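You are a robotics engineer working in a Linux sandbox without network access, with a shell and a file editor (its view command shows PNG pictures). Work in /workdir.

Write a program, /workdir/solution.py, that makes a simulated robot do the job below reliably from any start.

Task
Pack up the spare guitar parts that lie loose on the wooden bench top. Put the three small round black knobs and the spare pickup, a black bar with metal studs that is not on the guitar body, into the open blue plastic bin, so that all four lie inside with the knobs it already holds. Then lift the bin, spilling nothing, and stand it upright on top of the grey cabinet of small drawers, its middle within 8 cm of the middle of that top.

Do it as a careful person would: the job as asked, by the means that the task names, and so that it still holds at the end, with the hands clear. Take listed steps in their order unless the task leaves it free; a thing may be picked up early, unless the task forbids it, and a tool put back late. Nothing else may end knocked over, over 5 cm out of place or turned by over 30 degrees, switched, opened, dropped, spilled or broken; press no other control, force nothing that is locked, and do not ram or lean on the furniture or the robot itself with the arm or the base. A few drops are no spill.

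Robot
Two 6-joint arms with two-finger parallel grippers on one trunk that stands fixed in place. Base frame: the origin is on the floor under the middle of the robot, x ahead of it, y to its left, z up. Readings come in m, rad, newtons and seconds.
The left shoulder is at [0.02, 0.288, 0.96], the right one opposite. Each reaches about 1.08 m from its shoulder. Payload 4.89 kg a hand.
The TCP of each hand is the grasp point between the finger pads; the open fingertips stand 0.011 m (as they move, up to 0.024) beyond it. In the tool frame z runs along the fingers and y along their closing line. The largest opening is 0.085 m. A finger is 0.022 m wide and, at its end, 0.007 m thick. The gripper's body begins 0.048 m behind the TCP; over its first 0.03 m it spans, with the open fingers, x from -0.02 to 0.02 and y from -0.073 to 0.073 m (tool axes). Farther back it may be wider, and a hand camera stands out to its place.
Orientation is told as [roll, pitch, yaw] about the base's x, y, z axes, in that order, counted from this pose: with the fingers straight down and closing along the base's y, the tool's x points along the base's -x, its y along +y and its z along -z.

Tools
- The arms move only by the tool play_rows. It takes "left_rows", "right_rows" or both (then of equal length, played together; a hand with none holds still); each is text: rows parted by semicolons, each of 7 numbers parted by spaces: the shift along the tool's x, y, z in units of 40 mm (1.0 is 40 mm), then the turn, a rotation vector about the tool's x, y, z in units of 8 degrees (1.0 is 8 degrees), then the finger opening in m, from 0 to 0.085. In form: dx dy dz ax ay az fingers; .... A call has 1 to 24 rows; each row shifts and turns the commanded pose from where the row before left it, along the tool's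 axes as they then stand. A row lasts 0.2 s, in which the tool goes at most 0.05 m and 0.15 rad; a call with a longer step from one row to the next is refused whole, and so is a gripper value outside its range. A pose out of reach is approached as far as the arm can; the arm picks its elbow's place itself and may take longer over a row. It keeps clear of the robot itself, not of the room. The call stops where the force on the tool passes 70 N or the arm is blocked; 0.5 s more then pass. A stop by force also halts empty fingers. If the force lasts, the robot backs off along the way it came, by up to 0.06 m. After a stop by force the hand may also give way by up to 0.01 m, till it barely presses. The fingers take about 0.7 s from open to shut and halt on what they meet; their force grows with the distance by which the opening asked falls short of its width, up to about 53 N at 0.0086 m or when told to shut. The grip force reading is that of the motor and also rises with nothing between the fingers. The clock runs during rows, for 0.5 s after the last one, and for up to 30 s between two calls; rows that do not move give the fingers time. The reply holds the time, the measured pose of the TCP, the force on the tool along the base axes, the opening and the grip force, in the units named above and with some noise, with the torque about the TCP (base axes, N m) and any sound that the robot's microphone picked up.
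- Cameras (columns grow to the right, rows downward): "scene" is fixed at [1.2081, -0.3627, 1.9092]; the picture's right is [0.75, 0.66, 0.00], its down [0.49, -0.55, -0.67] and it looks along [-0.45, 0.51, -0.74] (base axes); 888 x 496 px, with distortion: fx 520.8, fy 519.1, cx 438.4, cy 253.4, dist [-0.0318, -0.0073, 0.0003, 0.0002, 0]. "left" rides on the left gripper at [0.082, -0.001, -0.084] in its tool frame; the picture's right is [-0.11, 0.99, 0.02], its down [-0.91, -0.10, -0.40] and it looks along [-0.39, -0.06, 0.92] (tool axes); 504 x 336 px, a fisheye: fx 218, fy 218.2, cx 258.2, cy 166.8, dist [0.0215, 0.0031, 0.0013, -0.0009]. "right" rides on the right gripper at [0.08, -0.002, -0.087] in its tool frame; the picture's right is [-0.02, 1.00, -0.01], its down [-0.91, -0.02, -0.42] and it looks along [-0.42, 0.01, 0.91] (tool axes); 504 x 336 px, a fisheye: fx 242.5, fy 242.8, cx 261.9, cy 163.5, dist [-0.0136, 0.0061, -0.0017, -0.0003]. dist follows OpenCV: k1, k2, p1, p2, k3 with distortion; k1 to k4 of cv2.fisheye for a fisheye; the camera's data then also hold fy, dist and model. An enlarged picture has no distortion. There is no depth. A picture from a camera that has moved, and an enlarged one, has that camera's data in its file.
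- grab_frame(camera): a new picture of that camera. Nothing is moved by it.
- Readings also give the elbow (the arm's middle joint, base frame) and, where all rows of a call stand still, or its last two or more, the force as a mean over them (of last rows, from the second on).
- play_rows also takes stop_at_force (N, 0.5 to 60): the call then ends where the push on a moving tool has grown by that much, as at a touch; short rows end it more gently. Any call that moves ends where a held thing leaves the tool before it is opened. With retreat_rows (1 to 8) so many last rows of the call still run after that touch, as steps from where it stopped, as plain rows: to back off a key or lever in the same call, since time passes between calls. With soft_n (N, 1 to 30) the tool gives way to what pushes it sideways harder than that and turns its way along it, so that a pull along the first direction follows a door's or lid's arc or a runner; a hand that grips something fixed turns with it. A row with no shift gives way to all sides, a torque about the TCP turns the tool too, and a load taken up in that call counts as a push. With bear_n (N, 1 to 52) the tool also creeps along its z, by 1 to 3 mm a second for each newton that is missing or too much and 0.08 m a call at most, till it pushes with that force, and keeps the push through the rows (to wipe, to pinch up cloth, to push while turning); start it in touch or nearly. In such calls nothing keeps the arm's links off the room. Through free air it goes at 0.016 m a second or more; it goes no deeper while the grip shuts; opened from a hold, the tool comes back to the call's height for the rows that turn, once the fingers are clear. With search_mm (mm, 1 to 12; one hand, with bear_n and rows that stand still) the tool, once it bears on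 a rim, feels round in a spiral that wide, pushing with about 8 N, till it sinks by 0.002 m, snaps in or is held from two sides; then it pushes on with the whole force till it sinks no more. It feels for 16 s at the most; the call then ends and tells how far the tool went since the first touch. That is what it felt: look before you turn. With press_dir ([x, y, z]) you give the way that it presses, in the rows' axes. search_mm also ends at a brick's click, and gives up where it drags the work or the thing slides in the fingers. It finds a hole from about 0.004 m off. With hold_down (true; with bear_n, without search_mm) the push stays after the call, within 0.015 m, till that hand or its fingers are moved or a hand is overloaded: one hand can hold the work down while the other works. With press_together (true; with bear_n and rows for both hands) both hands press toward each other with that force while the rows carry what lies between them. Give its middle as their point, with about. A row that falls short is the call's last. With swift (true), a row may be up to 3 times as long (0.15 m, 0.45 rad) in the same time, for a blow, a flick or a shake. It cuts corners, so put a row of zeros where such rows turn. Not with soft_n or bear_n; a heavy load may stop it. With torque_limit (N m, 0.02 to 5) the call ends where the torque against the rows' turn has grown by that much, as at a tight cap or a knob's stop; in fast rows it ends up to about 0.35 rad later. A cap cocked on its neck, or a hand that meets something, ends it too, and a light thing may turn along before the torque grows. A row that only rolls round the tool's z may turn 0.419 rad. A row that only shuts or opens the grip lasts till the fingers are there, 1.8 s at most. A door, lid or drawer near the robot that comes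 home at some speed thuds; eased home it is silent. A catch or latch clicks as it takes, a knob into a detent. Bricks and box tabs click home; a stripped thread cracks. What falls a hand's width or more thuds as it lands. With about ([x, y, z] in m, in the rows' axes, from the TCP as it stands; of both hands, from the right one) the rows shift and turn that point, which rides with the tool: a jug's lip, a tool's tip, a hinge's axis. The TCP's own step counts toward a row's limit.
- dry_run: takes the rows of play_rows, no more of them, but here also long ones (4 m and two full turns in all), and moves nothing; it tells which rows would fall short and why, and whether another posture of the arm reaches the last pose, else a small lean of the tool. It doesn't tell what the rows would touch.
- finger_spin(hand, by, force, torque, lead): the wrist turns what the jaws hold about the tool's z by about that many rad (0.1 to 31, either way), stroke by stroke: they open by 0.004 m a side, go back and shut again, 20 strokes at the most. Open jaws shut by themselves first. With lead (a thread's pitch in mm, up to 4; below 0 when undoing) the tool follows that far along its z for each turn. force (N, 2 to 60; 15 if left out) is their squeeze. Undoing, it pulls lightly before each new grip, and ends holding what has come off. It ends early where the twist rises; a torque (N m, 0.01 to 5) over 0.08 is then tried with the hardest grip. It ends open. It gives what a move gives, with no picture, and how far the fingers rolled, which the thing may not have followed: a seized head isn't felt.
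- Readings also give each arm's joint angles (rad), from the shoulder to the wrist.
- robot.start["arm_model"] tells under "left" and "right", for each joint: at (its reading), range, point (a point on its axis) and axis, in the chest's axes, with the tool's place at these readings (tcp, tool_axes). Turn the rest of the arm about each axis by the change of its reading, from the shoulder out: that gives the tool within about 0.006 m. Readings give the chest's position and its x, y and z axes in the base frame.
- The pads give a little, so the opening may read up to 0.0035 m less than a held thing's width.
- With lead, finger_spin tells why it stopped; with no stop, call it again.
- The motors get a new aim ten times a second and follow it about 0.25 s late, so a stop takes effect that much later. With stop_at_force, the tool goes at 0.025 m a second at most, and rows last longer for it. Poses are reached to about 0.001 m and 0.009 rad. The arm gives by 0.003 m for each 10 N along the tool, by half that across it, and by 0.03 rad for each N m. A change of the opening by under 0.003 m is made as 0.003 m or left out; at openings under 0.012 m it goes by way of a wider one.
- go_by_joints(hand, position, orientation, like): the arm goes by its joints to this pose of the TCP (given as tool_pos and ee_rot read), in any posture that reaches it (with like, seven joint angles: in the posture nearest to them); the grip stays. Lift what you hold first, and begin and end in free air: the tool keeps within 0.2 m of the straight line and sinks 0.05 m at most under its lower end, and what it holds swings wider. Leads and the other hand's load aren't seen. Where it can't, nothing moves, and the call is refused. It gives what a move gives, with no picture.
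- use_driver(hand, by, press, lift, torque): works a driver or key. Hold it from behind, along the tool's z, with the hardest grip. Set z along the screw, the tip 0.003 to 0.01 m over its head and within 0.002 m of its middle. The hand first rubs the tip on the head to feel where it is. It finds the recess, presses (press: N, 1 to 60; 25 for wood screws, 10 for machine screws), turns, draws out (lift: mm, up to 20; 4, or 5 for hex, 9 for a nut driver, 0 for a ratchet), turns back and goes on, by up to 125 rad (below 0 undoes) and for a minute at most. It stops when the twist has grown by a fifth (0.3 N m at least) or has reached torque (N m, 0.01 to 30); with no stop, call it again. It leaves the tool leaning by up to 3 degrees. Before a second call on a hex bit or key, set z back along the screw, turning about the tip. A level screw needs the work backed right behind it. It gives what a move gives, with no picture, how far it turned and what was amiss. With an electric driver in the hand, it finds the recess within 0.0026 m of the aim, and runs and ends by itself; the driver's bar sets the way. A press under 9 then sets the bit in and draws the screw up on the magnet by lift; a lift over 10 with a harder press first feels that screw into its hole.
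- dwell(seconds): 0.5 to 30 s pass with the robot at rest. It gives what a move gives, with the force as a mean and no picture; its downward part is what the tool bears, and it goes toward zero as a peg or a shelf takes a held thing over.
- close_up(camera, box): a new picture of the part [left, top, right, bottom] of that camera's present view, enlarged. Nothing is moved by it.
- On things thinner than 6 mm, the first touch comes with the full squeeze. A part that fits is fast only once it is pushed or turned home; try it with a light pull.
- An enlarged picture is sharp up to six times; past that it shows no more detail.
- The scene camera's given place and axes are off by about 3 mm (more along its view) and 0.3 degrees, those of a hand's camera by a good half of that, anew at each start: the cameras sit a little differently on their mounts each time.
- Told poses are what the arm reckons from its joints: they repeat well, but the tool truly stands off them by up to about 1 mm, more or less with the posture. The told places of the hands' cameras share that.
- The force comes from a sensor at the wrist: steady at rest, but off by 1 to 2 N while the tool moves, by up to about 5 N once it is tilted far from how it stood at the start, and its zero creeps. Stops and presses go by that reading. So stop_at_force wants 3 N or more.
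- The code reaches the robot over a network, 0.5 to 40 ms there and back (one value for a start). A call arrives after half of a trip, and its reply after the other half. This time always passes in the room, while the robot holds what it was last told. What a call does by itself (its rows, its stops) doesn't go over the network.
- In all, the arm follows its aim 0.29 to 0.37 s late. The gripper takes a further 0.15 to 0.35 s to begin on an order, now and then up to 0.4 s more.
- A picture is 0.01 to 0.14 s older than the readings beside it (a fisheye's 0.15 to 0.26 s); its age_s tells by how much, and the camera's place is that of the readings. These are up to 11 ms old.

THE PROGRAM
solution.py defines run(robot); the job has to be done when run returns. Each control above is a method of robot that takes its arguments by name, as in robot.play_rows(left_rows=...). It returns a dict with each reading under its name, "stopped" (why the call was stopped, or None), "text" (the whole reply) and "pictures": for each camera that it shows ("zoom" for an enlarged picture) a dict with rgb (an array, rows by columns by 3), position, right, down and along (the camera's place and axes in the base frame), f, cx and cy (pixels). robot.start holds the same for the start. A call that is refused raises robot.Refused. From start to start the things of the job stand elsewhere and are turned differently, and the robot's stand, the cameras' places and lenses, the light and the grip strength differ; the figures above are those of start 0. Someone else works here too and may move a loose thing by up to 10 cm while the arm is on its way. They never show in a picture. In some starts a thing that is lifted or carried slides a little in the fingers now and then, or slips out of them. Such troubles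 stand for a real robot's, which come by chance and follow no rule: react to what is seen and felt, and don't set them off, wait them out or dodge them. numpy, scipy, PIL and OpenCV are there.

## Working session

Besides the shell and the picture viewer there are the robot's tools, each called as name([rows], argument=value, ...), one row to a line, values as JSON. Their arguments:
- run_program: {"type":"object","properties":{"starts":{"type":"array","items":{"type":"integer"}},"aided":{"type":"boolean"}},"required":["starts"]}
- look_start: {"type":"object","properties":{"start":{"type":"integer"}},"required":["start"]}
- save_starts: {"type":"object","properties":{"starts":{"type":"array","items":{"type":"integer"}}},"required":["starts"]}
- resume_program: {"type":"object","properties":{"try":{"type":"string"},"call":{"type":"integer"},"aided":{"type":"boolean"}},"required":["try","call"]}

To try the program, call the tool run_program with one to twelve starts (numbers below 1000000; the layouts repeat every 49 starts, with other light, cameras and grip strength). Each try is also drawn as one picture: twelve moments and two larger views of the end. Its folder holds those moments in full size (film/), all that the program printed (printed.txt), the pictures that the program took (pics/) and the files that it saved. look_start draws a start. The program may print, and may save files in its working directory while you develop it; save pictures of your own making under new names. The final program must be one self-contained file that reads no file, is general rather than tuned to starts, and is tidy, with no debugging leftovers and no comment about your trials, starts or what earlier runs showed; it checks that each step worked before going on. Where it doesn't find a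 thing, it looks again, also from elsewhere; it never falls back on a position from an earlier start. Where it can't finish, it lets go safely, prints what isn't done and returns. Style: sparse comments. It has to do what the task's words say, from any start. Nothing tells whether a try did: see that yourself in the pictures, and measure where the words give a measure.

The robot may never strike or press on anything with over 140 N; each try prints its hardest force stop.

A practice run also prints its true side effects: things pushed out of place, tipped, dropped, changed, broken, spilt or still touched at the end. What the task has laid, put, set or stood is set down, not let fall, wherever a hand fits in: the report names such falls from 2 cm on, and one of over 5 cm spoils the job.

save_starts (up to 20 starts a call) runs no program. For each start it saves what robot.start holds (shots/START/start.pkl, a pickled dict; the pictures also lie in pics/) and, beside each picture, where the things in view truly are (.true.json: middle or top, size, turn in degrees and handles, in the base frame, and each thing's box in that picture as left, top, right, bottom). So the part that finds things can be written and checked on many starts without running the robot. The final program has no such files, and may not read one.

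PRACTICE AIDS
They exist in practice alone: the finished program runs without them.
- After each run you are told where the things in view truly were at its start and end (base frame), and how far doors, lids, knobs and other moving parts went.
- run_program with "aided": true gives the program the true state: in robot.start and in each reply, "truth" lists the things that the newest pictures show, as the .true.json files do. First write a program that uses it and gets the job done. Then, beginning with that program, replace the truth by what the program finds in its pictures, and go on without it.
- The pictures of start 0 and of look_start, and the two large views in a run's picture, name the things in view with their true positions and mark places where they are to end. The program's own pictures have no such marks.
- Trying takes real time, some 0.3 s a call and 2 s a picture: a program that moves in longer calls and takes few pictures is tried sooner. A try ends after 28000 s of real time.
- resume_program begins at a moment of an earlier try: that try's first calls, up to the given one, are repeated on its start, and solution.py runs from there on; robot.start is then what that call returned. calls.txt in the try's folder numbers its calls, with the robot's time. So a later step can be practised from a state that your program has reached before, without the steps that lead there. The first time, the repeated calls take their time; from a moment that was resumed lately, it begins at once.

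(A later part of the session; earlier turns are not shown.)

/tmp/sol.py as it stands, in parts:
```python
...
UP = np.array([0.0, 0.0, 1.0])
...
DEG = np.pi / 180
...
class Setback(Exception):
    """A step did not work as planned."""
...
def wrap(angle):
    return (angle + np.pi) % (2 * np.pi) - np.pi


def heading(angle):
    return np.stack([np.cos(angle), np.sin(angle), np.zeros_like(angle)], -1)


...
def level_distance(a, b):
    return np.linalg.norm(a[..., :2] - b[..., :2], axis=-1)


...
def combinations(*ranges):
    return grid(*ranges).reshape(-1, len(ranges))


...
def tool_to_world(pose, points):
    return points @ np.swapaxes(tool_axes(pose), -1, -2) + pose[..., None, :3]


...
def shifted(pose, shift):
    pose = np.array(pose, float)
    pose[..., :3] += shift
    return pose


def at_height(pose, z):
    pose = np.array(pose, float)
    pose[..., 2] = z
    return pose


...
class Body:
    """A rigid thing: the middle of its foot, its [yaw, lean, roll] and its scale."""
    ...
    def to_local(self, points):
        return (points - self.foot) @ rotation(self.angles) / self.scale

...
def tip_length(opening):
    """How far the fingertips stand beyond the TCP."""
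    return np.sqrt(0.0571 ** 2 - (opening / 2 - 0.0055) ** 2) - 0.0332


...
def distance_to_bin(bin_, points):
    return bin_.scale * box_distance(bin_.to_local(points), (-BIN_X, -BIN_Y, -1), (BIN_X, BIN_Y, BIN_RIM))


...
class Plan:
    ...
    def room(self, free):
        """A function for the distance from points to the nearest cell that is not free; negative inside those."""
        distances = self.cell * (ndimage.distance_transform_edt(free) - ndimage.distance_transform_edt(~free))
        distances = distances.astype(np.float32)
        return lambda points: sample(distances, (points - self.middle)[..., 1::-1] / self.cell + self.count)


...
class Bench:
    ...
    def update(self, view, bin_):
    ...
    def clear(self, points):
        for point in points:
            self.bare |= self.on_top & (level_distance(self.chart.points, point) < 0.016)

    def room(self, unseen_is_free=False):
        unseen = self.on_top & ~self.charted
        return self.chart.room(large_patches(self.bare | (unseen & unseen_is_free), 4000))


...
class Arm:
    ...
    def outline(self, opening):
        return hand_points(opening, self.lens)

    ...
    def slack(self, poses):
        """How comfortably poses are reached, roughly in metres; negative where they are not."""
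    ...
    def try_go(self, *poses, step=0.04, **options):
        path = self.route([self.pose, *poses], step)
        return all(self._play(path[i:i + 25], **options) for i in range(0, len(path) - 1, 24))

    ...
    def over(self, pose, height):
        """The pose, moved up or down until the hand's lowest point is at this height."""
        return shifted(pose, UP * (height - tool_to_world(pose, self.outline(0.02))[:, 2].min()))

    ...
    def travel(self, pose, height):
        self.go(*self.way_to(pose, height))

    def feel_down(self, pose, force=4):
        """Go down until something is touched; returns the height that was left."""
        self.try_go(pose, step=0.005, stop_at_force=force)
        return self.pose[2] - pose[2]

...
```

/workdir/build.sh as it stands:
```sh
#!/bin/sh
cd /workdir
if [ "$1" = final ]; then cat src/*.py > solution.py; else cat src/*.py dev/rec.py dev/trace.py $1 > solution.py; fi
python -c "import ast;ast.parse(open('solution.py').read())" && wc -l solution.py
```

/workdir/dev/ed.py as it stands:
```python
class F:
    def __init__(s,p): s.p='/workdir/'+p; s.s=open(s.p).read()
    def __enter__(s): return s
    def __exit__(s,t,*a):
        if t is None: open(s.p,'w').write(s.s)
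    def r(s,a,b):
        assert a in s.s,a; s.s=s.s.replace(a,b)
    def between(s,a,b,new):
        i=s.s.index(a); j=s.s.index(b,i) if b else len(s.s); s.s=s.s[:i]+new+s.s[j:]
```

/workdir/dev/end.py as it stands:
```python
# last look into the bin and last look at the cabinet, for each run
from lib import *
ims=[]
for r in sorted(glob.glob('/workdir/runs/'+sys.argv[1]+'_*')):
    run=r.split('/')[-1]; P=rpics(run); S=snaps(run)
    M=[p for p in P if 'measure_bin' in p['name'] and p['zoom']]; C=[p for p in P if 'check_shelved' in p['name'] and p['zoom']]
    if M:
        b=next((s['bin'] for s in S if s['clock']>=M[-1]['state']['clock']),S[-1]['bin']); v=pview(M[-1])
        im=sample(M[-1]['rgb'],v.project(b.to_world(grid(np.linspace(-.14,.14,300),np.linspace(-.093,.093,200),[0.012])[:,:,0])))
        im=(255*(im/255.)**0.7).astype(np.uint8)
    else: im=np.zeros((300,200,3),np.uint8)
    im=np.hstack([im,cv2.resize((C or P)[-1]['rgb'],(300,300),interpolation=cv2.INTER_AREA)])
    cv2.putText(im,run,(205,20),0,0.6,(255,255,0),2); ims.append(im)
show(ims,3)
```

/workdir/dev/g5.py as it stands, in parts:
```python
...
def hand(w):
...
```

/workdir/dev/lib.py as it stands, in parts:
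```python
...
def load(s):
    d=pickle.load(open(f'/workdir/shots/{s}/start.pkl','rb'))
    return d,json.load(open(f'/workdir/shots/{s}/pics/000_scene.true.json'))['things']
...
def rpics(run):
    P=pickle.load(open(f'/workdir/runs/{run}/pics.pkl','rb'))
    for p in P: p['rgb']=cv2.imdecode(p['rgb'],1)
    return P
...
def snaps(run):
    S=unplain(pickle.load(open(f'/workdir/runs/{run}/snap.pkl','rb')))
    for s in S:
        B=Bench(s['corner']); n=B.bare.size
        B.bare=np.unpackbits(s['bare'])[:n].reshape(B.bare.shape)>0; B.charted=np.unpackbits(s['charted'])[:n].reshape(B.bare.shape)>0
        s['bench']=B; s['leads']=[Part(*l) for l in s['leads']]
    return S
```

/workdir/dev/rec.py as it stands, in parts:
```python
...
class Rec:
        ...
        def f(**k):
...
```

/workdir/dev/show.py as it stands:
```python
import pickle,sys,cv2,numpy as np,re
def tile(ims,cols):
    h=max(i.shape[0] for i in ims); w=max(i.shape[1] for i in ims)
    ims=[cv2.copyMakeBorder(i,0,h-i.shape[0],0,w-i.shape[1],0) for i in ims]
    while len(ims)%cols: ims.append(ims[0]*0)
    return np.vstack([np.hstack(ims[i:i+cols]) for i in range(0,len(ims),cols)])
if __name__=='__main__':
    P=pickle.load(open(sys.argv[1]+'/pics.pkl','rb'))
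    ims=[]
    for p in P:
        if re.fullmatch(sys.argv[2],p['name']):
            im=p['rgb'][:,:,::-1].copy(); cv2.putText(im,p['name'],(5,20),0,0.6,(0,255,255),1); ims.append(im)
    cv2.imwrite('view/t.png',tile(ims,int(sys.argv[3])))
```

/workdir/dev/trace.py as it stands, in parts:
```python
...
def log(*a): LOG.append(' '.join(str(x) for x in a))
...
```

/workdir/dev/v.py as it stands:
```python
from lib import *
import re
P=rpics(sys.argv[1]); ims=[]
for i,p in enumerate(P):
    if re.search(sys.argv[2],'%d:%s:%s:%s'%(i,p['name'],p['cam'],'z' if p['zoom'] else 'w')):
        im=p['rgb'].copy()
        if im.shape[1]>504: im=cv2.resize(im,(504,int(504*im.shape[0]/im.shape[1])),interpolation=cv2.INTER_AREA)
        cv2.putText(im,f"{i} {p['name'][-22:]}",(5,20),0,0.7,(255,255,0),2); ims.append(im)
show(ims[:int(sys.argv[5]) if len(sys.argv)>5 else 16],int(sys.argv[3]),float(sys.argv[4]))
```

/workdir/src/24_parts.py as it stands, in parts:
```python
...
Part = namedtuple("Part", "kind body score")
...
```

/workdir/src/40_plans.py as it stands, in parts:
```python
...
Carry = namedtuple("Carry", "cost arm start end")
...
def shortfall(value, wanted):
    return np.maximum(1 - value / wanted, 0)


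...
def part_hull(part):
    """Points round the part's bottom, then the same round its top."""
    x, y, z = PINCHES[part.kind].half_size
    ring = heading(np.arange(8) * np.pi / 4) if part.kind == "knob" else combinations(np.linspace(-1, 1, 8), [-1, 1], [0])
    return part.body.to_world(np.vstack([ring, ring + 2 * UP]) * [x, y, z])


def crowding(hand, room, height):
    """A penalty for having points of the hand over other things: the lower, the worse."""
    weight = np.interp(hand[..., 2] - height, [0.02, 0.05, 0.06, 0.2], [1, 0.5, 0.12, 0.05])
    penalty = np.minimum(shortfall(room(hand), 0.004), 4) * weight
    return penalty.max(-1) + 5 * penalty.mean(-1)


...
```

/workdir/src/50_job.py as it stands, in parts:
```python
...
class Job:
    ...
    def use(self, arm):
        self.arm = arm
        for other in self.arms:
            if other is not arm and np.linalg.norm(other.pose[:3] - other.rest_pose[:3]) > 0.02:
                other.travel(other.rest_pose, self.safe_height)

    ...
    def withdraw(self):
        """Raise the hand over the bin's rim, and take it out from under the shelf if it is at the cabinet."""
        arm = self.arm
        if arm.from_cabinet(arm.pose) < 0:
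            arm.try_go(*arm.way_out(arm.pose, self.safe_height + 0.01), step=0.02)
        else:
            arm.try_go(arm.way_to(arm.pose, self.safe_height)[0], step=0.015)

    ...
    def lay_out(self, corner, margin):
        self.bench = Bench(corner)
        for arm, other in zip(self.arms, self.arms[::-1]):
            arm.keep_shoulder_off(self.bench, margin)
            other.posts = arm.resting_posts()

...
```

run_program(starts=[1,3,5,8,10,11,12,13,14,15,16,18], aided=true)

```text
start 1: the program ran to its end; ended at 359 s after 184 calls; force stops 0; side effects: none; picture: runs/018_start1/film.png
truly, at the start (base frame, m): control knob middle [0.442, 0.133, 0.82], turned 99.0 degrees; knob bin middle [0.626, -0.129, 0.872], turned -107.0 degrees; control knob middle [0.33, 0.159, 0.82], turned -138.0 degrees; control knob middle [0.567, 0.114, 0.82], turned -21.0 degrees; spare pickup middle [0.397, 0.078, 0.821], turned 94.0 degrees; parts cabinet top top [0.97, 0.633, 1.098], turned -44.0 degrees
truly, at the end (base frame, m): knob bin middle [0.972, 0.638, 1.158], turned -108.0 degrees; control knob middle [1.051, 0.645, 1.11], turned -144.0 degrees; spare pickup middle [1.014, 0.616, 1.111], turned 70.0 degrees; sanding block middle [1.069, 0.557, 1.398], turned -45.0 degrees; barrel knob middle [0.95, 0.645, 1.108], turned 80.0 degrees; potentiometer middle [0.837, 0.704, 1.046], turned -44.0 degrees; skirted knob middle [0.959, 0.681, 1.109], turned 33.0 degrees
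truly, parts that move: E tuning key turns from 0 (shut) to 360 (open) degrees: -0 at the start, -0 to -0 on the way, -0 at the end; A tuning key turns from 0 (shut) to 360 (open) degrees: -0 at the start, -0 to -0 on the way, -0 at the end; D tuning key turns from 0 (shut) to 360 (open) degrees: -0 at the start, -0 to -0 on the way, -0 at the end; G tuning key turns from 0 (shut) to 360 (open) degrees: -0 at the start, -0 to -0 on the way, -0 at the end; winder bobbin turns from 0 (shut) to 360 (open) degrees: 0 at the start, 0 to 0 on the way, 0 at the end; winder crank turns from 0 (shut) to 360 (open) degrees: 0 at the start, 0 to 0 on the way, 0 at the end; top left parts cabinet drawer slides from 0 (shut) to 119 (open) mm: 0 at the start, 0 to 0 on the way, 0 at the end; top second parts cabinet drawer slides from 0 (shut) to 119 (open) mm: 0 at the start, 0 to 0 on the way, 0 at the end
The bin is packed and stands on the cabinet.

start 3: the program ran to its end; ended at 387 s after 195 calls; force stops 0; side effects: none; picture: runs/018_start3/film.png
truly, at the start (base frame, m): control knob middle [0.497, 0.426, 0.89], turned 94.0 degrees; knob bin middle [0.676, -0.185, 0.947], turned -122.0 degrees; control knob middle [0.496, 0.036, 0.89], turned 127.0 degrees; control knob middle [0.409, -0.057, 0.89], turned 90.0 degrees; spare pickup middle [0.48, 0.131, 0.891], turned -121.0 degrees; parts cabinet top top [1.043, 0.612, 1.196], turned -47.0 degrees
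truly, at the end (base frame, m): control knob middle [1.104, 0.655, 1.209], turned -8.0 degrees; knob bin middle [1.02, 0.64, 1.262], turned -96.0 degrees; control knob middle [1.1, 0.621, 1.209], turned -102.0 degrees; control knob middle [1.097, 0.589, 1.209], turned 166.0 degrees; spare pickup middle [1.061, 0.617, 1.21], turned -101.0 degrees; parts cabinet top top [1.043, 0.612, 1.196], turned -47.0 degrees; barrel knob middle [0.933, 0.614, 1.207], turned -1.0 degrees; skirted knob middle [0.941, 0.645, 1.208], turned -49.0 degrees; dome knob middle [0.981, 0.606, 1.21], turned 139.0 degrees; dome knob middle [0.953, 0.69, 1.21], turned -96.0 degrees; skirted knob middle [1.002, 0.585, 1.208], turned -92.0 degrees; barrel knob middle [0.994, 0.641, 1.207], turned 92.0 degrees; sanding block middle [1.147, 0.522, 1.526], turned -48.0 degrees; skirted knob middle [0.995, 0.682, 1.208], turned 45.0 degrees; potentiometer middle [0.901, 0.697, 1.14], turned -47.0 degrees; dome knob middle [1.041, 0.641, 1.21], turned -127.0 degrees
truly, parts that move: E tuning key turns from 0 (shut) to 360 (open) degrees: -0 at the start, -0 to -0 on the way, -0 at the end; A tuning key turns from 0 (shut) to 360 (open) degrees: -0 at the start, -0 to -0 on the way, -0 at the end; D tuning key turns from 0 (shut) to 360 (open) degrees: -0 at the start, -0 to -0 on the way, -0 at the end; G tuning key turns from 0 (shut) to 360 (open) degrees: -0 at the start, -0 to -0 on the way, -0 at the end; winder bobbin turns from 0 (shut) to 360 (open) degrees: 0 at the start, 0 to 0 on the way, 0 at the end; winder crank turns from 0 (shut) to 360 (open) degrees: 0 at the start, 0 to 0 on the way, 0 at the end; top left parts cabinet drawer slides from 0 (shut) to 131 (open) mm: 0 at the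 start, 0 to 0 on the way, 0 at the end; top second parts cabinet drawer slides from 0 (shut) to 131 (open) mm: 0 at the start, 0 to 0 on the way, 0 at the end
The bin is packed and stands on the cabinet.

start 5: the program ran to its end; ended at 472 s after 211 calls; force stops 0; side effects: none; picture: runs/018_start5/film.png
truly, at the start (base frame, m): control knob middle [0.274, 0.177, 0.805], turned 142.0 degrees; knob bin middle [0.797, -0.169, 0.856], turned -34.0 degrees; control knob middle [0.399, 0.297, 0.805], turned -123.0 degrees; control knob middle [0.475, 0.17, 0.805], turned 22.0 degrees; spare pickup middle [0.543, 0.143, 0.806], turned 66.0 degrees; parts cabinet top top [0.961, 0.645, 1.076], turned -42.0 degrees
truly, at the end (base frame, m): knob bin middle [0.96, 0.649, 1.134], turned 79.0 degrees; sanding block middle [1.06, 0.574, 1.369], turned -43.0 degrees; potentiometer middle [0.829, 0.709, 1.026], turned -42.0 degrees; cap middle [0.436, 0.688, 1.018], turned 16.0 degrees; top left parts cabinet drawer middle [0.857, 0.732, 1.028], slid to 0.0 (shut 0.0, open 0.116)
truly, parts that move: E tuning key turns from 0 (shut) to 360 (open) degrees: -0 at the start, -0 to -0 on the way, -0 at the end; A tuning key turns from 0 (shut) to 360 (open) degrees: -0 at the start, -0 to -0 on the way, -0 at the end; D tuning key turns from 0 (shut) to 360 (open) degrees: -0 at the start, -0 to -0 on the way, -0 at the end; G tuning key turns from 0 (shut) to 360 (open) degrees: -0 at the start, -0 to -0 on the way, -0 at the end; winder crank turns from 0 (shut) to 360 (open) degrees: 0 at the start, 0 to 0 on the way, 0 at the end; winder bobbin turns from 0 (shut) to 360 (open) degrees: 0 at the start, 0 to 0 on the way, 0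 at the end; top left parts cabinet drawer slides from 0 (shut) to 116 (open) mm: 0 at the start, 0 to 0 on the way, 0 at the end; top second parts cabinet drawer slides from 0 (shut) to 116 (open) mm: 0 at the start, 0 to 0 on the way, 0 at the end
Setback: the pickup is not where it was seen.
The bin is packed and stands on the cabinet.

start 8: the program ran to its end; ended at 371 s after 188 calls; force stops 0; side effects: none; picture: runs/018_start8/film.png
truly, at the start (base frame, m): control knob middle [0.395, 0.13, 0.915], turned 168.0 degrees; knob bin middle [0.627, -0.236, 0.973], turned 32.0 degrees; control knob middle [0.377, 0.269, 0.915], turned 179.0 degrees; control knob middle [0.471, -0.002, 0.915], turned -89.0 degrees; spare pickup middle [0.364, 0.004, 0.916], turned 94.0 degrees; parts cabinet top top [0.98, 0.661, 1.224], turned -45.0 degrees
truly, at the end (base frame, m): knob bin middle [0.978, 0.66, 1.29], turned 75.0 degrees; sanding block middle [1.087, 0.573, 1.556], turned -46.0 degrees; potentiometer middle [0.834, 0.743, 1.166], turned -45.0 degrees
truly, parts that move: E tuning key turns from 0 (shut) to 360 (open) degrees: -0 at the start, -0 to -0 on the way, -0 at the end; A tuning key turns from 0 (shut) to 360 (open) degrees: -0 at the start, -0 to -0 on the way, -0 at the end; D tuning key turns from 0 (shut) to 360 (open) degrees: -0 at the start, -0 to -0 on the way, -0 at the end; G tuning key turns from 0 (shut) to 360 (open) degrees: -0 at the start, -0 to -0 on the way, -0 at the end; winder crank turns from 0 (shut) to 360 (open) degrees: 0 at the start, 0 to 0 on the way, 0 at the end; winder bobbin turns from 0 (shut) to 360 (open) degrees: 0 at the start, 0 to 0 on the way, 0 at the end; top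 left parts cabinet drawer slides from 0 (shut) to 132 (open) mm: 0 at the start, 0 to 0 on the way, 0 at the end; top second parts cabinet drawer slides from 0 (shut) to 132 (open) mm: 0 at the start, 0 to 0 on the way, 0 at the end
The bin is packed and stands on the cabinet.

start 10: the program ran to its end; ended at 563 s after 290 calls; force stops 0; side effects: none; picture: runs/018_start10/film.png
truly, at the start (base frame, m): control knob middle [0.415, 0.225, 0.897], turned 34.0 degrees; knob bin middle [0.766, -0.112, 0.954], turned -147.0 degrees; control knob middle [0.486, 0.172, 0.897], turned 43.0 degrees; control knob middle [0.404, 0.127, 0.897], turned -16.0 degrees; spare pickup middle [0.482, -0.026, 0.898], turned -53.0 degrees; parts cabinet top top [0.997, 0.696, 1.203], turned -42.0 degrees
truly, at the end (base frame, m): control knob middle [1.062, 0.695, 1.216], turned 0.0 degrees; knob bin middle [0.996, 0.694, 1.269], turned -92.0 degrees; control knob middle [1.103, 0.719, 1.218], turned -170.0 degrees; control knob middle [1.08, 0.676, 1.216], turned 83.0 degrees; spare pickup middle [1.064, 0.736, 1.217], turned -151.0 degrees; parts cabinet top top [0.997, 0.696, 1.203], turned -42.0 degrees; dome knob middle [0.959, 0.658, 1.217], turned 143.0 degrees; barrel knob middle [0.97, 0.694, 1.214], turned 96.0 degrees; sanding block middle [1.108, 0.615, 1.534], turned -43.0 degrees; skirted knob middle [0.968, 0.735, 1.215], turned 49.0 degrees; potentiometer middle [0.848, 0.769, 1.146], turned -42.0 degrees
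truly, parts that move: E tuning key turns from 0 (shut) to 360 (open) degrees: -0 at the start, -0 to -0 on the way, -0 at the end; A tuning key turns from 0 (shut) to 360 (open) degrees: -0 at the start, -0 to -0 on the way, -0 at the end; D tuning key turns from 0 (shut) to 360 (open) degrees: -0 at the start, -0 to -0 on the way, -0 at the end; G tuning key turns from 0 (shut) to 360 (open) degrees: -0 at the start, -0 to -0 on the way, -0 at the end; winder crank turns from 0 (shut) to 360 (open) degrees: 0 at the start, 0 to 0 on the way, 0 at the end; winder bobbin turns from 0 (shut) to 360 (open) degrees: 0 at the start, 0 to 0 on the way, 0 at the end; top left parts cabinet drawer slides from 0 (shut) to 131 (open) mm: 0 at the start, 0 to 0 on the way, 0 at the end; top second parts cabinet drawer slides from 0 (shut) to 131 (open) mm: 0 at the start, 0 to 0 on the way, 0 at the end
Setback: the knob slipped out of the fingers.
Setback: the right arm did not arrive (stopped in row 7 (right hand): the held thing left the tool; the commanded pose is now the measured one).
Setback: the knob has not arrived in the bin.
The bin is packed and stands on the cabinet.

start 11: the program ran to its end; ended at 336 s after 178 calls; force stops 0; side effects: none; picture: runs/018_start11/film.png
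truly, at the start (base frame, m): control knob middle [0.522, 0.087, 0.83], turned -106.0 degrees; knob bin middle [0.645, -0.087, 0.883], turned -2.0 degrees; control knob middle [0.534, 0.183, 0.83], turned -114.0 degrees; control knob middle [0.366, 0.03, 0.83], turned -5.0 degrees; spare pickup middle [0.458, 0.055, 0.831], turned -77.0 degrees; parts cabinet top top [0.933, 0.643, 1.112], turned -42.0 degrees
truly, at the end (base frame, m): knob bin middle [0.937, 0.645, 1.172], turned 83.0 degrees; sanding block middle [1.035, 0.568, 1.429], turned -43.0 degrees; potentiometer middle [0.795, 0.71, 1.059], turned -42.0 degrees
truly, parts that move: E tuning key turns from 0 (shut) to 360 (open) degrees: -0 at the start, -0 to -0 on the way, -0 at the end; A tuning key turns from 0 (shut) to 360 (open) degrees: -0 at the start, -0 to -0 on the way, -0 at the end; D tuning key turns from 0 (shut) to 360 (open) degrees: -0 at the start, -0 to -0 on the way, -0 at the end; G tuning key turns from 0 (shut) to 360 (open) degrees: -0 at the start, -0 to -0 on the way, -0 at the end; winder crank turns from 0 (shut) to 360 (open) degrees: 0 at the start, 0 to 0 on the way, 0 at the end; top left parts cabinet drawer slides from 0 (shut) to 121 (open) mm: 0 at the start, 0 to 0 on the way, 0 at the end; top second parts cabinet drawer slides from 0 (shut) to 121 (open) mm: 0 at the start, 0 to 0 on the way, 0 at the end; winder bobbin turns from 0 (shut) to 360 (open) degrees: 0 at the start, 0 to 0 on the way, 0 at the end
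The bin is packed and stands on the cabinet.

start 12: the program ran to its end; ended at 379 s after 204 calls; force stops 0; side effects: none; picture: runs/018_start12/film.png
truly, at the start (base frame, m): control knob middle [0.386, 0.313, 0.914], turned 120.0 degrees; knob bin middle [0.673, -0.002, 0.972], turned -35.0 degrees; control knob middle [0.358, 0.115, 0.914], turned -124.0 degrees; control knob middle [0.464, 0.101, 0.914], turned -54.0 degrees; spare pickup middle [0.508, 0.064, 0.915], turned 56.0 degrees; parts cabinet top top [1.0, 0.776, 1.222], turned -39.0 degrees
truly, at the end (base frame, m): knob bin middle [0.952, 0.779, 1.288], turned 90.0 degrees; spare pickup middle [0.893, 0.801, 1.236], turned -89.0 degrees; parts cabinet top top [1.0, 0.776, 1.222], turned -39.0 degrees; barrel knob middle [0.941, 0.742, 1.233], turned 12.0 degrees; dome knob middle [0.931, 0.777, 1.237], turned 59.0 degrees; skirted knob middle [0.981, 0.74, 1.234], turned -129.0 degrees; barrel knob middle [0.978, 0.781, 1.233], turned -81.0 degrees; sanding block middle [1.115, 0.7, 1.554], turned -40.0 degrees; potentiometer middle [0.846, 0.843, 1.165], turned -39.0 degrees; dome knob middle [1.025, 0.737, 1.237], turned 90.0 degrees
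truly, parts that move: E tuning key turns from 0 (shut) to 360 (open) degrees: -0 at the start, -0 to -0 on the way, -0 at the end; A tuning key turns from 0 (shut) to 360 (open) degrees: -0 at the start, -0 to -0 on the way, -0 at the end; D tuning key turns from 0 (shut) to 360 (open) degrees: -0 at the start, -0 to -0 on the way, -0 at the end; G tuning key turns from 0 (shut) to 360 (open) degrees: -0 at the start, -0 to -0 on the way, -0 at the end; winder crank turns from 0 (shut) to 360 (open) degrees: 0 at the start, 0 to 0 on the way, 0 at the end; winder bobbin turns from 0 (shut) to 360 (open) degrees: 0 at the start, 0 to 0 on the way, 0 at the end; top left parts cabinet drawer slides from 0 (shut) to 132 (open) mm: 0 at the start, 0 to 0 on the way, 0 at the end; top second parts cabinet drawer slides from 0 (shut) to 132 (open) mm: 0 at the start, 0 to 0 on the way, 0 at the end
Setback: the knob was not gripped.
The bin is packed and stands on the cabinet.

start 13: the program ran to its end; ended at 610 s after 333 calls; force stops 0; side effects: none; picture: runs/018_start13/film.png
truly, at the start (base frame, m): control knob middle [0.346, 0.197, 0.796], turned -176.0 degrees; knob bin middle [0.804, -0.069, 0.846], turned 10.0 degrees; control knob middle [0.495, 0.241, 0.796], turned -148.0 degrees; control knob middle [0.462, 0.191, 0.796], turned -34.0 degrees; spare pickup middle [0.519, 0.161, 0.797], turned 68.0 degrees; parts cabinet top top [0.934, 0.728, 1.067], turned -38.0 degrees
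truly, at the end (base frame, m): knob bin middle [0.936, 0.727, 1.125], turned 82.0 degrees; sanding block middle [1.036, 0.663, 1.36], turned -39.0 degrees; cap middle [0.414, 0.744, 1.018], turned -2.0 degrees; potentiometer middle [0.797, 0.784, 1.016], turned -38.0 degrees; top left parts cabinet drawer middle [0.825, 0.808, 1.018], slid to 0.0 (shut 0.0, open 0.116); potentiometer middle [0.829, 0.804, 1.016], turned -13.0 degrees
truly, parts that move: E tuning key turns from 0 (shut) to 360 (open) degrees: -0 at the start, -0 to -0 on the way, -0 at the end; A tuning key turns from 0 (shut) to 360 (open) degrees: -0 at the start, -0 to -0 on the way, -0 at the end; D tuning key turns from 0 (shut) to 360 (open) degrees: -0 at the start, -0 to -0 on the way, -0 at the end; G tuning key turns from 0 (shut) to 360 (open) degrees: -0 at the start, -0 to -0 on the way, -0 at the end; winder crank turns from 0 (shut) to 360 (open) degrees: 0 at the start, 0 to 0 on the way, 0 at the end; winder bobbin turns from 0 (shut) to 360 (open) degrees: 0 at the start, 0 to 0 on the way, 0 at the end; top left parts cabinet drawer slides from 0 (shut) to 116 (open) mm: 0 at the start, 0 to 0 on the way, 0 at the end; top second parts cabinet drawer slides from 0 (shut) to 116 (open) mm: 0 at the start, 0 to 0 on the way, 0 at the end
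Setback: the knob was not gripped.
Setback: the right arm did not arrive (stopped in row 9 (right hand): the held thing left the tool; the commanded pose is now the measured one).
Setback: the knob has not arrived in the bin.
Setback: the right arm did not arrive (stopped in row 5 (right hand): the held thing left the tool; the commanded pose is now the measured one).
Setback: the pickup has not arrived in the bin.
The bin is packed and stands on the cabinet.

start 14: the program ran to its end; ended at 429 s after 196 calls; force stops 0; side effects: none; picture: runs/018_start14/film.png
truly, at the start (base frame, m): control knob middle [0.21, 0.191, 0.903], turned 60.0 degrees; knob bin middle [0.696, -0.185, 0.96], turned -144.0 degrees; control knob middle [0.461, 0.15, 0.903], turned 147.0 degrees; control knob middle [0.47, -0.008, 0.903], turned 123.0 degrees; spare pickup middle [0.395, 0.13, 0.904], turned -84.0 degrees; parts cabinet top top [0.997, 0.666, 1.209], turned -43.0 degrees
truly, at the end (base frame, m): knob bin middle [0.99, 0.667, 1.274], turned -103.0 degrees; control knob middle [1.085, 0.645, 1.221], turned -100.0 degrees; spare pickup middle [1.065, 0.698, 1.222], turned 143.0 degrees; sanding block middle [1.106, 0.582, 1.538], turned -44.0 degrees; barrel knob middle [0.965, 0.672, 1.22], turned 85.0 degrees; skirted knob middle [0.971, 0.712, 1.22], turned 38.0 degrees; potentiometer middle [0.849, 0.742, 1.152], turned -43.0 degrees
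truly, parts that move: E tuning key turns from 0 (shut) to 360 (open) degrees: -0 at the start, -0 to -0 on the way, -0 at the end; A tuning key turns from 0 (shut) to 360 (open) degrees: -0 at the start, -0 to -0 on the way, -0 at the end; D tuning key turns from 0 (shut) to 360 (open) degrees: -0 at the start, -0 to -0 on the way, -0 at the end; G tuning key turns from 0 (shut) to 360 (open) degrees: -0 at the start, -0 to -0 on the way, -0 at the end; winder bobbin turns from 0 (shut) to 360 (open) degrees: 0 at the start, 0 to 0 on the way, 0 at the end; winder crank turns from 0 (shut) to 360 (open) degrees: 0 at the start, 0 to 0 on the way, 0 at the end; top left parts cabinet drawer slides from 0 (shut) to 131 (open) mm: 0 at the start, 0 to 0 on the way, 0 at the end; top second parts cabinet drawer slides from 0 (shut) to 131 (open) mm: 0 at the start, 0 to 0 on the way, 0 at the end
The bin is packed and stands on the cabinet.

start 15: the program ran to its end; ended at 374 s after 204 calls; force stops 0; side effects: none; picture: runs/018_start15/film.png
truly, at the start (base frame, m): control knob middle [0.428, 0.36, 0.837], turned 24.0 degrees; knob bin middle [0.722, -0.077, 0.89], turned -62.0 degrees; control knob middle [0.571, 0.163, 0.837], turned 69.0 degrees; control knob middle [0.449, 0.111, 0.837], turned -148.0 degrees; spare pickup middle [0.508, 0.194, 0.838], turned -128.0 degrees; parts cabinet top top [0.976, 0.685, 1.121], turned -42.0 degrees
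truly, at the end (base frame, m): knob bin middle [0.974, 0.685, 1.182], turned -102.0 degrees; control knob middle [1.055, 0.696, 1.133], turned -73.0 degrees; spare pickup middle [1.025, 0.678, 1.134], turned 73.0 degrees; parts cabinet top top [0.976, 0.685, 1.121], turned -42.0 degrees; sanding block middle [1.078, 0.609, 1.428], turned -44.0 degrees; barrel knob middle [0.95, 0.689, 1.132], turned 85.0 degrees; potentiometer middle [0.838, 0.754, 1.068], turned -42.0 degrees; skirted knob middle [0.955, 0.726, 1.132], turned 39.0 degrees; top left parts cabinet drawer middle [0.868, 0.777, 1.071], slid to 0.0 (shut 0.0, open 0.122); dome knob middle [0.993, 0.682, 1.135], turned -134.0 degrees
truly, parts that move: E tuning key turns from 0 (shut) to 360 (open) degrees: -0 at the start, -0 to -0 on the way, -0 at the end; A tuning key turns from 0 (shut) to 360 (open) degrees: -0 at the start, -0 to -0 on the way, -0 at the end; D tuning key turns from 0 (shut) to 360 (open) degrees: -0 at the start, -0 to -0 on the way, -0 at the end; G tuning key turns from 0 (shut) to 360 (open) degrees: -0 at the start, -0 to -0 on the way, -0 at the end; winder crank turns from 0 (shut) to 360 (open) degrees: 0 at the start, 0 to 0 on the way, 0 at the end; winder bobbin turns from 0 (shut) to 360 (open) degrees: 0 at the start, 0 to 0 on the way, 0 at the end; top left parts cabinet drawer slides from 0 (shut) to 122 (open) mm: 0 at the start, 0 to 0 on the way, 0 at the end; top second parts cabinet drawer slides from 0 (shut) to 122 (open) mm: 0 at the start, 0 to 0 on the way, 0 at the end
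Setback: the knob was not gripped.
The bin is packed and stands on the cabinet.

start 16: the program ran to its end; ended at 813 s after 382 calls; force stops 0; side effects: none; picture: runs/018_start16/film.png
truly, at the start (base frame, m): control knob middle [0.33, 0.166, 0.821], turned -77.0 degrees; knob bin middle [0.774, -0.31, 0.874], turned -69.0 degrees; control knob middle [0.503, 0.065, 0.821], turned 176.0 degrees; control knob middle [0.43, -0.067, 0.821], turned -136.0 degrees; spare pickup middle [0.493, -0.036, 0.822], turned 126.0 degrees; parts cabinet top top [1.065, 0.501, 1.104], turned -51.0 degrees
truly, at the end (base frame, m): knob bin middle [0.774, -0.31, 0.874], turned -69.0 degrees; spare pickup middle [0.686, 0.054, 0.822], turned 142.0 degrees; parts cabinet top top [1.065, 0.501, 1.104], turned -51.0 degrees; bass neck middle [0.785, -0.016, 0.833], turned -51.0 degrees; E tuning key middle [0.669, 0.219, 0.825], turned to 0.0 degrees (shut 0.0, open 360.0); A tuning key middle [0.642, 0.252, 0.825], turned to -0.0 degrees (shut 0.0, open 360.0); screw dish middle [0.888, 0.176, 0.832], turned -21.0 degrees; D tuning key middle [0.615, 0.285, 0.825], turned to -0.0 degrees (shut 0.0, open 360.0); G tuning key middle [0.588, 0.318, 0.825], turned to 0.0 degrees (shut 0.0, open 360.0); neck screw middle [0.952, -0.054, 0.816], turned 48.0 degrees; winder crank middle [0.802, 0.364, 0.959], turned to 0.0 degrees (shut 0.0, open 360.0); neck screw middle [0.96, -0.099, 0.816], turned 43.0 degrees; neck screw middle [0.997, -0.117, 0.816], turned 50.0 degrees; winder bobbin middle [0.739, 0.442, 0.92], turned to 0.0 degrees (shut 0.0, open 360.0); neck screw middle [1.019, -0.127, 0.816], turned 66.0 degrees; polishing rag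 middle [0.975, 0.328, 0.816], its own corners [[0.9, 0.329, 0.814], [0.902, 0.324, 0.816], [0.905, 0.325, 0.818], [0.904, 0.33, 0.819]], 27% lying open
truly, parts that move: E tuning key turns from 0 (shut) to 360 (open) degrees: -0 at the start, -0 to -0 on the way, 0 at the end; A tuning key turns from 0 (shut) to 360 (open) degrees: -0 at the start, -0 to -0 on the way, -0 at the end; D tuning key turns from 0 (shut) to 360 (open) degrees: -0 at the start, -0 to -0 on the way, -0 at the end; G tuning key turns from 0 (shut) to 360 (open) degrees: -0 at the start, -0 to -0 on the way, 0 at the end; winder crank turns from 0 (shut) to 360 (open) degrees: 0 at the start, 0 to 0 on the way, 0 at the end; winder bobbin turns from 0 (shut) to 360 (open) degrees: 0 at the start, 0 to 0 on the way, 0 at the end; top left parts cabinet drawer slides from 0 (shut) to 121 (open) mm: 0 at the start, 0 to 0 on the way, 0 at the end; top third parts cabinet drawer slides from 0 (shut) to 121 (open) mm: 0 at the start, 0 to 0 on the way, 0 at the end
Setback: the right arm did not arrive (stopped in row 5 (right hand): the held thing left the tool; the commanded pose is now the measured one).
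Setback: the pickup has not arrived in the bin.
Setback: the right arm did not arrive (stopped in row 4 (right hand): the held thing left the tool; the commanded pose is now the measured one).
Setback: the pickup has not arrived in the bin.
Setback: the fingers met something on the way down to the pickup.
Setback: the fingers met something on the way down to the pickup.
Setback: the fingers met something on the way down to the pickup.
Setback: the fingers met something on the way down to the pickup.
Setback: the fingers met something on the way down to the pickup.
Setback: the fingers met something on the way down to the pickup.
Setback: the fingers met something on the way down to the pickup.
Not done: 1 pickup(s) not in the bin; the bin does not stand in the middle of the cabinet's top.

start 18: the program ran to its end; ended at 367 s after 195 calls; force stops 0; side effects: none; picture: runs/018_start18/film.png
truly, at the start (base frame, m): control knob middle [0.384, 0.359, 0.816], turned -18.0 degrees; knob bin middle [0.645, -0.124, 0.868], turned 6.0 degrees; control knob middle [0.386, 0.285, 0.816], turned -27.0 degrees; control knob middle [0.482, 0.106, 0.816], turned -107.0 degrees; spare pickup middle [0.504, 0.005, 0.817], turned 47.0 degrees; parts cabinet top top [0.968, 0.598, 1.094], turned -48.0 degrees
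truly, at the end (base frame, m): knob bin middle [0.967, 0.597, 1.154], turned 72.0 degrees; spare pickup middle [0.923, 0.621, 1.107], turned -106.0 degrees; parts cabinet top top [0.968, 0.598, 1.094], turned -48.0 degrees; sanding block middle [1.061, 0.514, 1.395], turned -49.0 degrees; barrel knob middle [0.947, 0.568, 1.104], turned -6.0 degrees; dome knob middle [0.949, 0.601, 1.107], turned 41.0 degrees; potentiometer middle [0.84, 0.678, 1.041], turned -48.0 degrees; skirted knob middle [0.962, 0.637, 1.105], turned 88.0 degrees; skirted knob middle [0.981, 0.555, 1.105], turned -147.0 degrees
truly, parts that move: E tuning key turns from 0 (shut) to 360 (open) degrees: -0 at the start, -0 to -0 on the way, -0 at the end; A tuning key turns from 0 (shut) to 360 (open) degrees: -0 at the start, -0 to -0 on the way, -0 at the end; D tuning key turns from 0 (shut) to 360 (open) degrees: -0 at the start, -0 to -0 on the way, -0 at the end; G tuning key turns from 0 (shut) to 360 (open) degrees: -0 at the start, -0 to -0 on the way, -0 at the end; winder crank turns from 0 (shut) to 360 (open) degrees: 0 at the start, 0 to 0 on the way, 0 at the end; top left parts cabinet drawer slides from 0 (shut) to 119 (open) mm: 0 at the start, 0 to 0 on the way, 0 at the end; winder bobbin turns from 0 (shut) to 360 (open) degrees: 0 at the start, 0 to 0 on the way, 0 at the end; top second parts cabinet drawer slides from 0 (shut) to 119 (open) mm: 0 at the start, 0 to 0 on the way, 0 at the end
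The bin is packed and stands on the cabinet.
```

```bash
cd /workdir/dev; python end.py 018; python -c "
import cv2; im=cv2.imread('../view/t.png'); cv2.imwrite('../view/u.png',cv2.resize(im,None,fx=.75,fy=.75,interpolation=cv2.INTER_AREA))"; grep 'pick/feel_down\|transfer_for' ../runs/018_start16/log.txt | tail -32 | grep -v shift_bin | cut -c1-170; python v.py 018_start16 '^1[0-9][0-9]:.*/pick:.*:z' 4 0.8 4
```

```text
  752 p134 /pack_next_part/pick/feel_down (right [0.6789 0.0525 0.8438][142. -12.   0.]) -> 0.020689 
  763 p138 /pack_next_part/transfer_for  -> (13.127 right p[0.683 0.050 142]2.72 [0.6798 0.0524 0.8438][-38.  12.   0.]) cpu 2.9
  810 p140 /pack_next_part/pick/feel_down (right [0.6821 0.0506 0.8438][-38.  12.   0.]) -> 0.021389 
```

View /workdir/view/t.png

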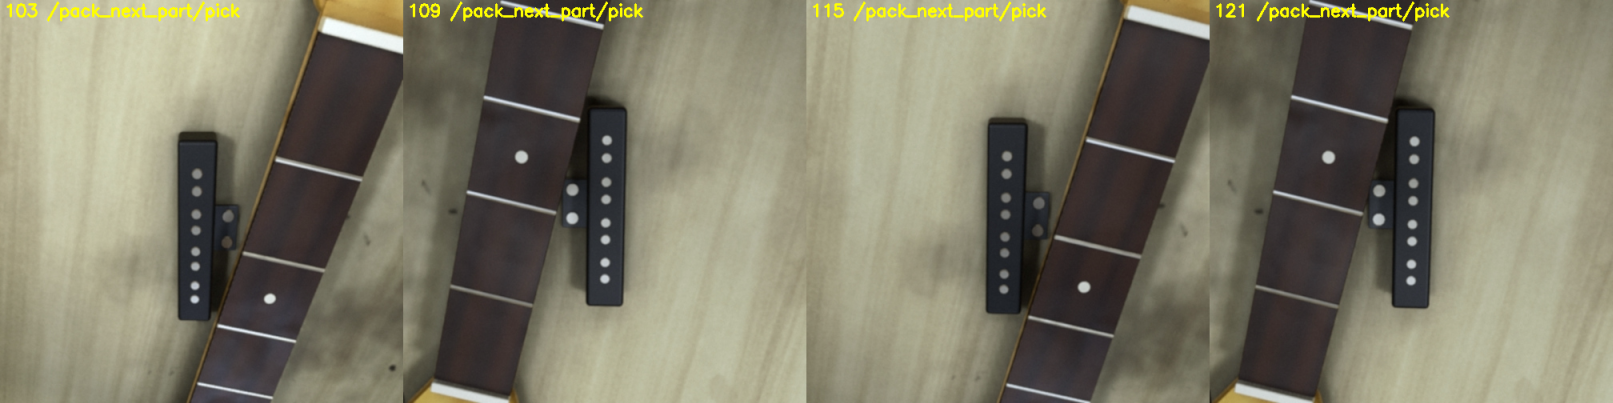

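View /workdir/view/u.png

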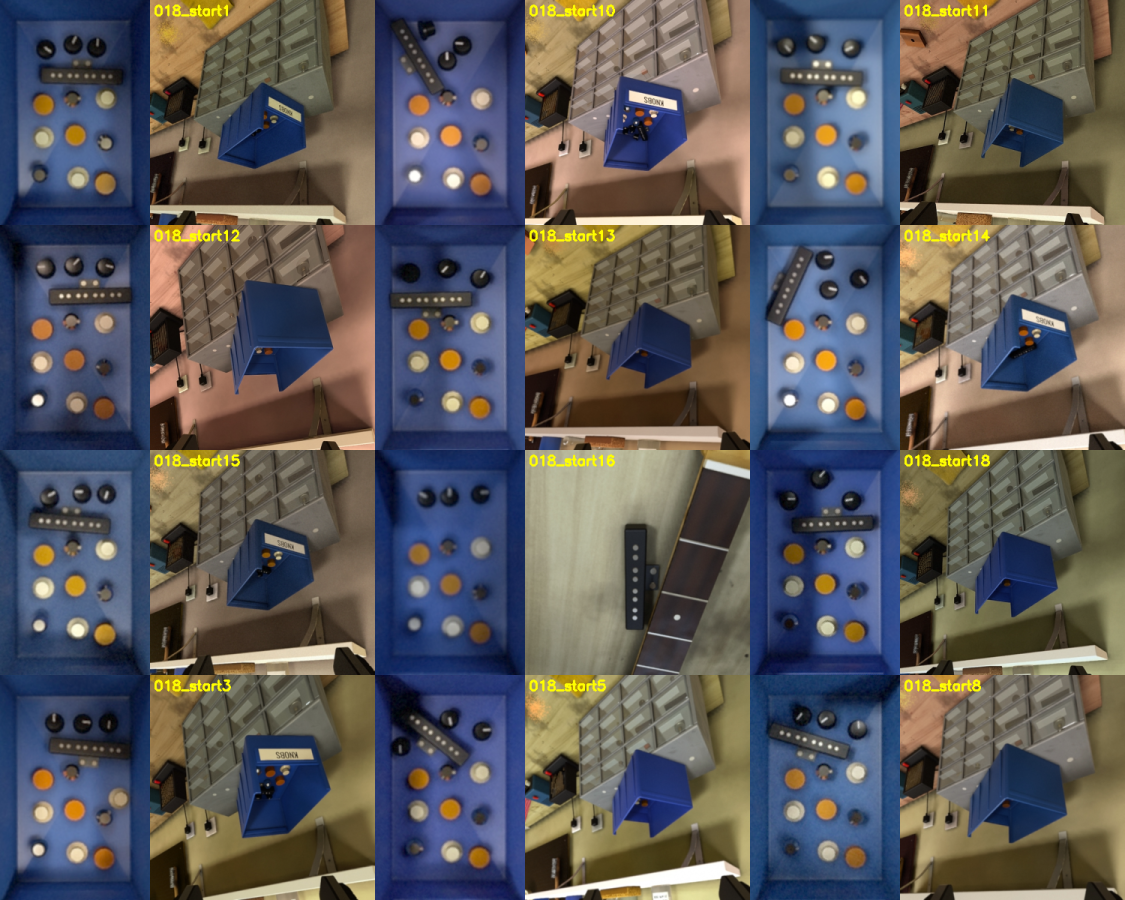

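```bash
cd /workdir/dev; cat > t17.py <<'E'
# where slipped parts land, in the bench's frame (x: depth from the front edge)
from lib import *
import re
for r in sorted(glob.glob('/workdir/runs/'+sys.argv[1]+'_*')):
    run=r.split('/')[-1]; L=open(r+'/log.txt').read()
    ts=[int(t) for t in re.findall(r'\[(\d+)\] play_rows stopped[^\n]*held thing left',L)]
    if not ts: continue
    P=rpics(run); S=snaps(run); C=S[-1]['corner']
    def parts(t0,t1):
        o=[]
        for p in P:
            if t0<p['state']['clock']<t1:
                for t in p.get('truth') or []:
                    if t['name'] in('control knob','spare pickup') and not any(np.linalg.norm(np.array(t['centre'])-q[1])<0.004 for q in o): o.append((t['name'][-4:],np.array(t['centre'])))
        return o
    def loc(p):
        q=C.to_local(p[:3]); return (q if abs(wrap(C.yaw-S[-1]['cabinet'].yaw))>0.7 else q[[1,0,2]]).round(3)
    for t in ts:
        s=next(s for s in S if s['clock']>t); hand=min(s['poses'],key=lambda p:p[2]); old=parts(0,t)
        new=[q for q in parts(t,t+75) if not any(np.linalg.norm(q[1]-o[1])<0.008 for o in old)]
        print(run,t,'hand',loc(hand),'yaw',round(wrap(hand[3]-C.yaw)/DEG),'lean',round(hand[4]/DEG),*[(n,(loc(p)-loc(hand)*[1,1,0]).round(3).tolist(),'bin %.3f'%distance_to_bin(s['bin'],p)) for n,p in new[:1]])
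E
python t17.py '01[478]'; grep -n 'pick\|!!' ../runs/018_start16/log.txt | grep 'met some' | head -3 | cut -c1-80; awk '$2>455 && $2<475' ../runs/018_start16/calls.txt | tr '\n' ';'
```

```text
014_start2 144 hand [0.207 0.664 0.193] yaw -49 lean -18 ('knob', [0.006, 0.006, 0.012], 'bin -0.050')
014_start2 368 hand [0.224 0.617 0.191] yaw -67 lean -12 ('ckup', [0.056, -0.035, 0.009], 'bin 0.043')
014_start25 192 hand [0.087 0.524 0.197] yaw 68 lean -22 ('knob', [-0.029, -0.043, 0.008], 'bin 0.032')
014_start25 628 hand [0.512 0.41  0.215] yaw 14 lean 65 ('knob', [-0.087, 0.033, 0.044], 'bin 0.187')
014_start4 195 hand [0.16  0.553 0.193] yaw 32 lean 16 ('knob', [0.043, -0.047, 0.009], 'bin 0.115')
014_start4 396 hand [0.149 0.555 0.193] yaw 120 lean -28 ('knob', [-0.042, -0.027, 0.009], 'bin 0.066')
017_start17 249 hand [0.178 0.341 0.194] yaw -66 lean -12 ('ckup', [-0.004, -0.033, 0.016], 'bin 0.152')
017_start25 272 hand [0.122 0.364 0.193] yaw 74 lean 0 ('knob', [0.003, 0.02, 0.008], 'bin 0.141')
017_start26 358 hand [0.144 0.254 0.196] yaw 22 lean -16 ('ckup', [0.057, 0.238, 0.009], 'bin 0.214')
017_start26 454 hand [0.199 0.487 0.194] yaw -103 lean -12 ('ckup', [0.015, -0.056, 0.009], 'bin 0.158')
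017_start4 143 hand [0.158 0.574 0.192] yaw 18 lean 16 ('knob', [0.004, -0.023, 0.009], 'bin 0.051')
017_start4 390 hand [0.124 0.824 0.193] yaw -162 lean -30 ('knob', [0.023, 0.016, 0.013], 'bin -0.019')
017_start9 272 hand [0.108 0.489 0.195] yaw 142 lean -14 ('knob', [-0.017, -0.018, 0.011], 'bin 0.069')
018_start10 222 hand [0.187 0.721 0.194] yaw 165 lean -18 ('knob', [0.002, 0.017, 0.015], 'bin -0.019')
018_start10 274 hand [0.174 0.402 0.193] yaw 91 lean -15 ('knob', [-0.006, -0.076, 0.009], 'bin 0.170')
018_start13 272 hand [0.163 0.377 0.178] yaw 75 lean -9 ('knob', [0.006, -0.035, 0.007], 'bin 0.160')
018_start13 428 hand [0.136 0.252 0.175] yaw 106 lean 0
018_start16 274 hand [0.087 0.299 0.179] yaw -3 lean 0
018_start16 373 hand [0.124 0.44  0.179] yaw -10 lean -2 ('ckup', [0.174, -0.09, 0.009], 'bin 0.300')
111:  459 p104 /pack_next_part/pick !! the fingers met something on the way down
112:  459 p104 /pack_next_part !! the fingers met something on the way down to t
145:  517 p110 /pack_next_part/pick !! the fingers met something on the way down
277 458.1 s play_rows;278 459.4 s play_rows;279 461.8 s play_rows;280 465.4 s play_rows;281 466.4 s dwell;282 466.4 s grab_frame;283 466.4 s close_up;284 469.8 s play_rows;285 470.8 s dwell;286 470.8 s grab_frame;287 470.8 s close_up;
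```

```bash
cd /workdir/dev; python - <<'E'
from ed import F
with F('src/40_plans.py') as f:
    f.r('''def plan_release(arm''','''def plan_drag(arm, part, bin_, room):
    """Where shut fingers press on the part's top, and where they slide it to so that it lies free."""
    way, length, turn = combinations(np.arange(0, 360, 15) * DEG, [0.03, 0.045, 0.06], [0, np.pi]).T
    shifts = length[:, None] * heading(way)
    top = part_hull(part).max(0)[2] + tip_length(0)
    starts = np.column_stack([at_height(part.body.foot + 0.005 * heading(way), top), way + turn, 0 * way, 0 * way])
    ends, hulls = shifted(starts, shifts), part_hull(part) + shifts[:, None]
    hand = tool_to_world(starts, arm.outline(0))
    around = np.minimum(room(hulls), 0.5 * distance_to_bin(bin_, hulls))
    cost = 6 * shortfall(around, 0.04).mean(1) + 10 * length + 0.2 * crowding(hand, room, part.body.foot[2])
    cost[(np.minimum(arm.slack(starts), arm.slack(ends)) < 0) | (distance_to_bin(bin_, hand).min(1) < 0.006)] = np.inf
    return Carry(cost.min(), arm, starts[cost.argmin()], ends[cost.argmin()])


def plan_release(arm''')
with F('src/50_job.py') as f:
    f.r('''        cost, arm, part, pose = min(transfers, key=by_cost)
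''','''        cost, arm, part, pose = min(transfers, key=by_cost)
        tries = sum(level_distance(failed, part.body.foot) < 0.025 for failed in self.failed_picks)
        if tries > 1 and tries % 2 == 0 and self.drag_clear(part):
            return
''')
    f.r('''    def holds(self, kind):''','''    def drag_clear(self, part):
        """Slide a part away from what keeps the fingers from it; tells whether a hand could get at it."""
        self.bench.clear(part_hull(part))
        drags = [plan_drag(arm, part, self.bin, self.bench.room()) for arm in self.arms]
        cost, arm, start, end = min(drags, key=by_cost)
        if np.isinf(cost):
            return False
        self.failed_picks.append(start)
        self.use(arm)
        arm.opening = 0
        arm.travel(arm.over(start, self.safe_height), self.safe_height)
        if arm.feel_down(shifted(start, -0.008 * UP), force=3) < 0.002:
            raise Setback(f"the {part.kind} was not felt where it was seen")
        arm.try_go(at_height(end, arm.pose[2]), step=0.004, bear_n=4)
        self.withdraw()
        return True

    def holds(self, kind):''')
    f.r("        self.lost = Counter()  # parts that left the bench and were not seen in the bin\n","        self.lost = Counter()  # parts that left the hand and were not seen in the bin\n        self.unseen = Counter()  # those of them that left it over the bin\n")
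    f.r("""            self.lost[kind] += 1
""","""            self.lost[kind] += 1
            self.unseen[kind] += at_bin
""")
    f.r("""            if self.to_pack - self.lost:
""","""            if self.to_pack - self.unseen:
""")
    f.r('print("A part that was taken up is no longer on the bench, but was not seen in the bin.")','print("A part that left the hand over the bin was not seen in it, but is not on the bench either.")')
E
cat > resume.py <<'E'
# append to a dev build: carry on from a snapshot of an earlier run.  usage: python resume.py RUN CLOCK
import sys,pickle,base64,zlib
S=pickle.load(open(f'/workdir/runs/{sys.argv[1]}/snap.pkl','rb')); s=min(S,key=lambda s:abs(s['clock']-float(sys.argv[2])))
d=pickle.load(open(f"/workdir/shots/{int(sys.argv[1].split('start')[1])%49}/start.pkl",'rb'))
s['model']=d['arm_model']; s['to_pack']=eval(sys.argv[3])
blob=base64.b64encode(zlib.compress(pickle.dumps(s))).decode()
open('/tmp/res.py','w').write(f'''
import base64,zlib
def unplain(x):
    if isinstance(x,(tuple,list)) and len(x)==4 and isinstance(x[0],str) and x[0]=='B': return Body(np.array(x[1]),np.array(x[2]),x[3])
    if isinstance(x,dict): return {{k:unplain(v) for k,v in x.items()}}
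    if isinstance(x,list): return [unplain(v) for v in x]
    return x
_s=unplain(pickle.loads(zlib.decompress(base64.b64decode("{blob}"))))
_init=Job.__init__
def _resumed(j,robot):
    robot.start=dict(robot.start); robot.start.setdefault('arm_model',_s['model']); robot.start.update(robot.dwell(seconds=0.5))
    robot.start['pictures']={{c:robot.grab_frame(camera=c)['pictures'][c] for c in('left','right')}}
    _init(j,robot); j.bin=_s['bin']; j.lay_out(_s['corner'],0.003); B=j.bench; n=B.bare.size
    B.bare=np.unpackbits(_s['bare'])[:n].reshape(B.bare.shape)>0; B.charted=np.unpackbits(_s['charted'])[:n].reshape(B.bare.shape)>0
    j.cabinet=j.arms[0].cabinet=j.arms[1].cabinet=_s['cabinet']; j.contents=_s['contents']; j.leads=[Part(*l) for l in _s['leads']]
    j.failed_picks=_s['failed_picks']; j.to_pack=Counter(_s['to_pack']); j.surveys=1; j.arm=min(j.arms,key=lambda a:a.pose[2])
Job.__init__=_resumed
''')
print(s['clock'],[l for l in open(f'/workdir/runs/{sys.argv[1]}/calls.txt') if l.split()[1:2]==['%.1f'%s['clock']]])
E
python resume.py 018_start16 461 'dict(pickup=1)'; cd ..; ./build.sh /tmp/res.py
```

```text
461.8 ['279 461.8 s play_rows\n']
1713 solution.py
```

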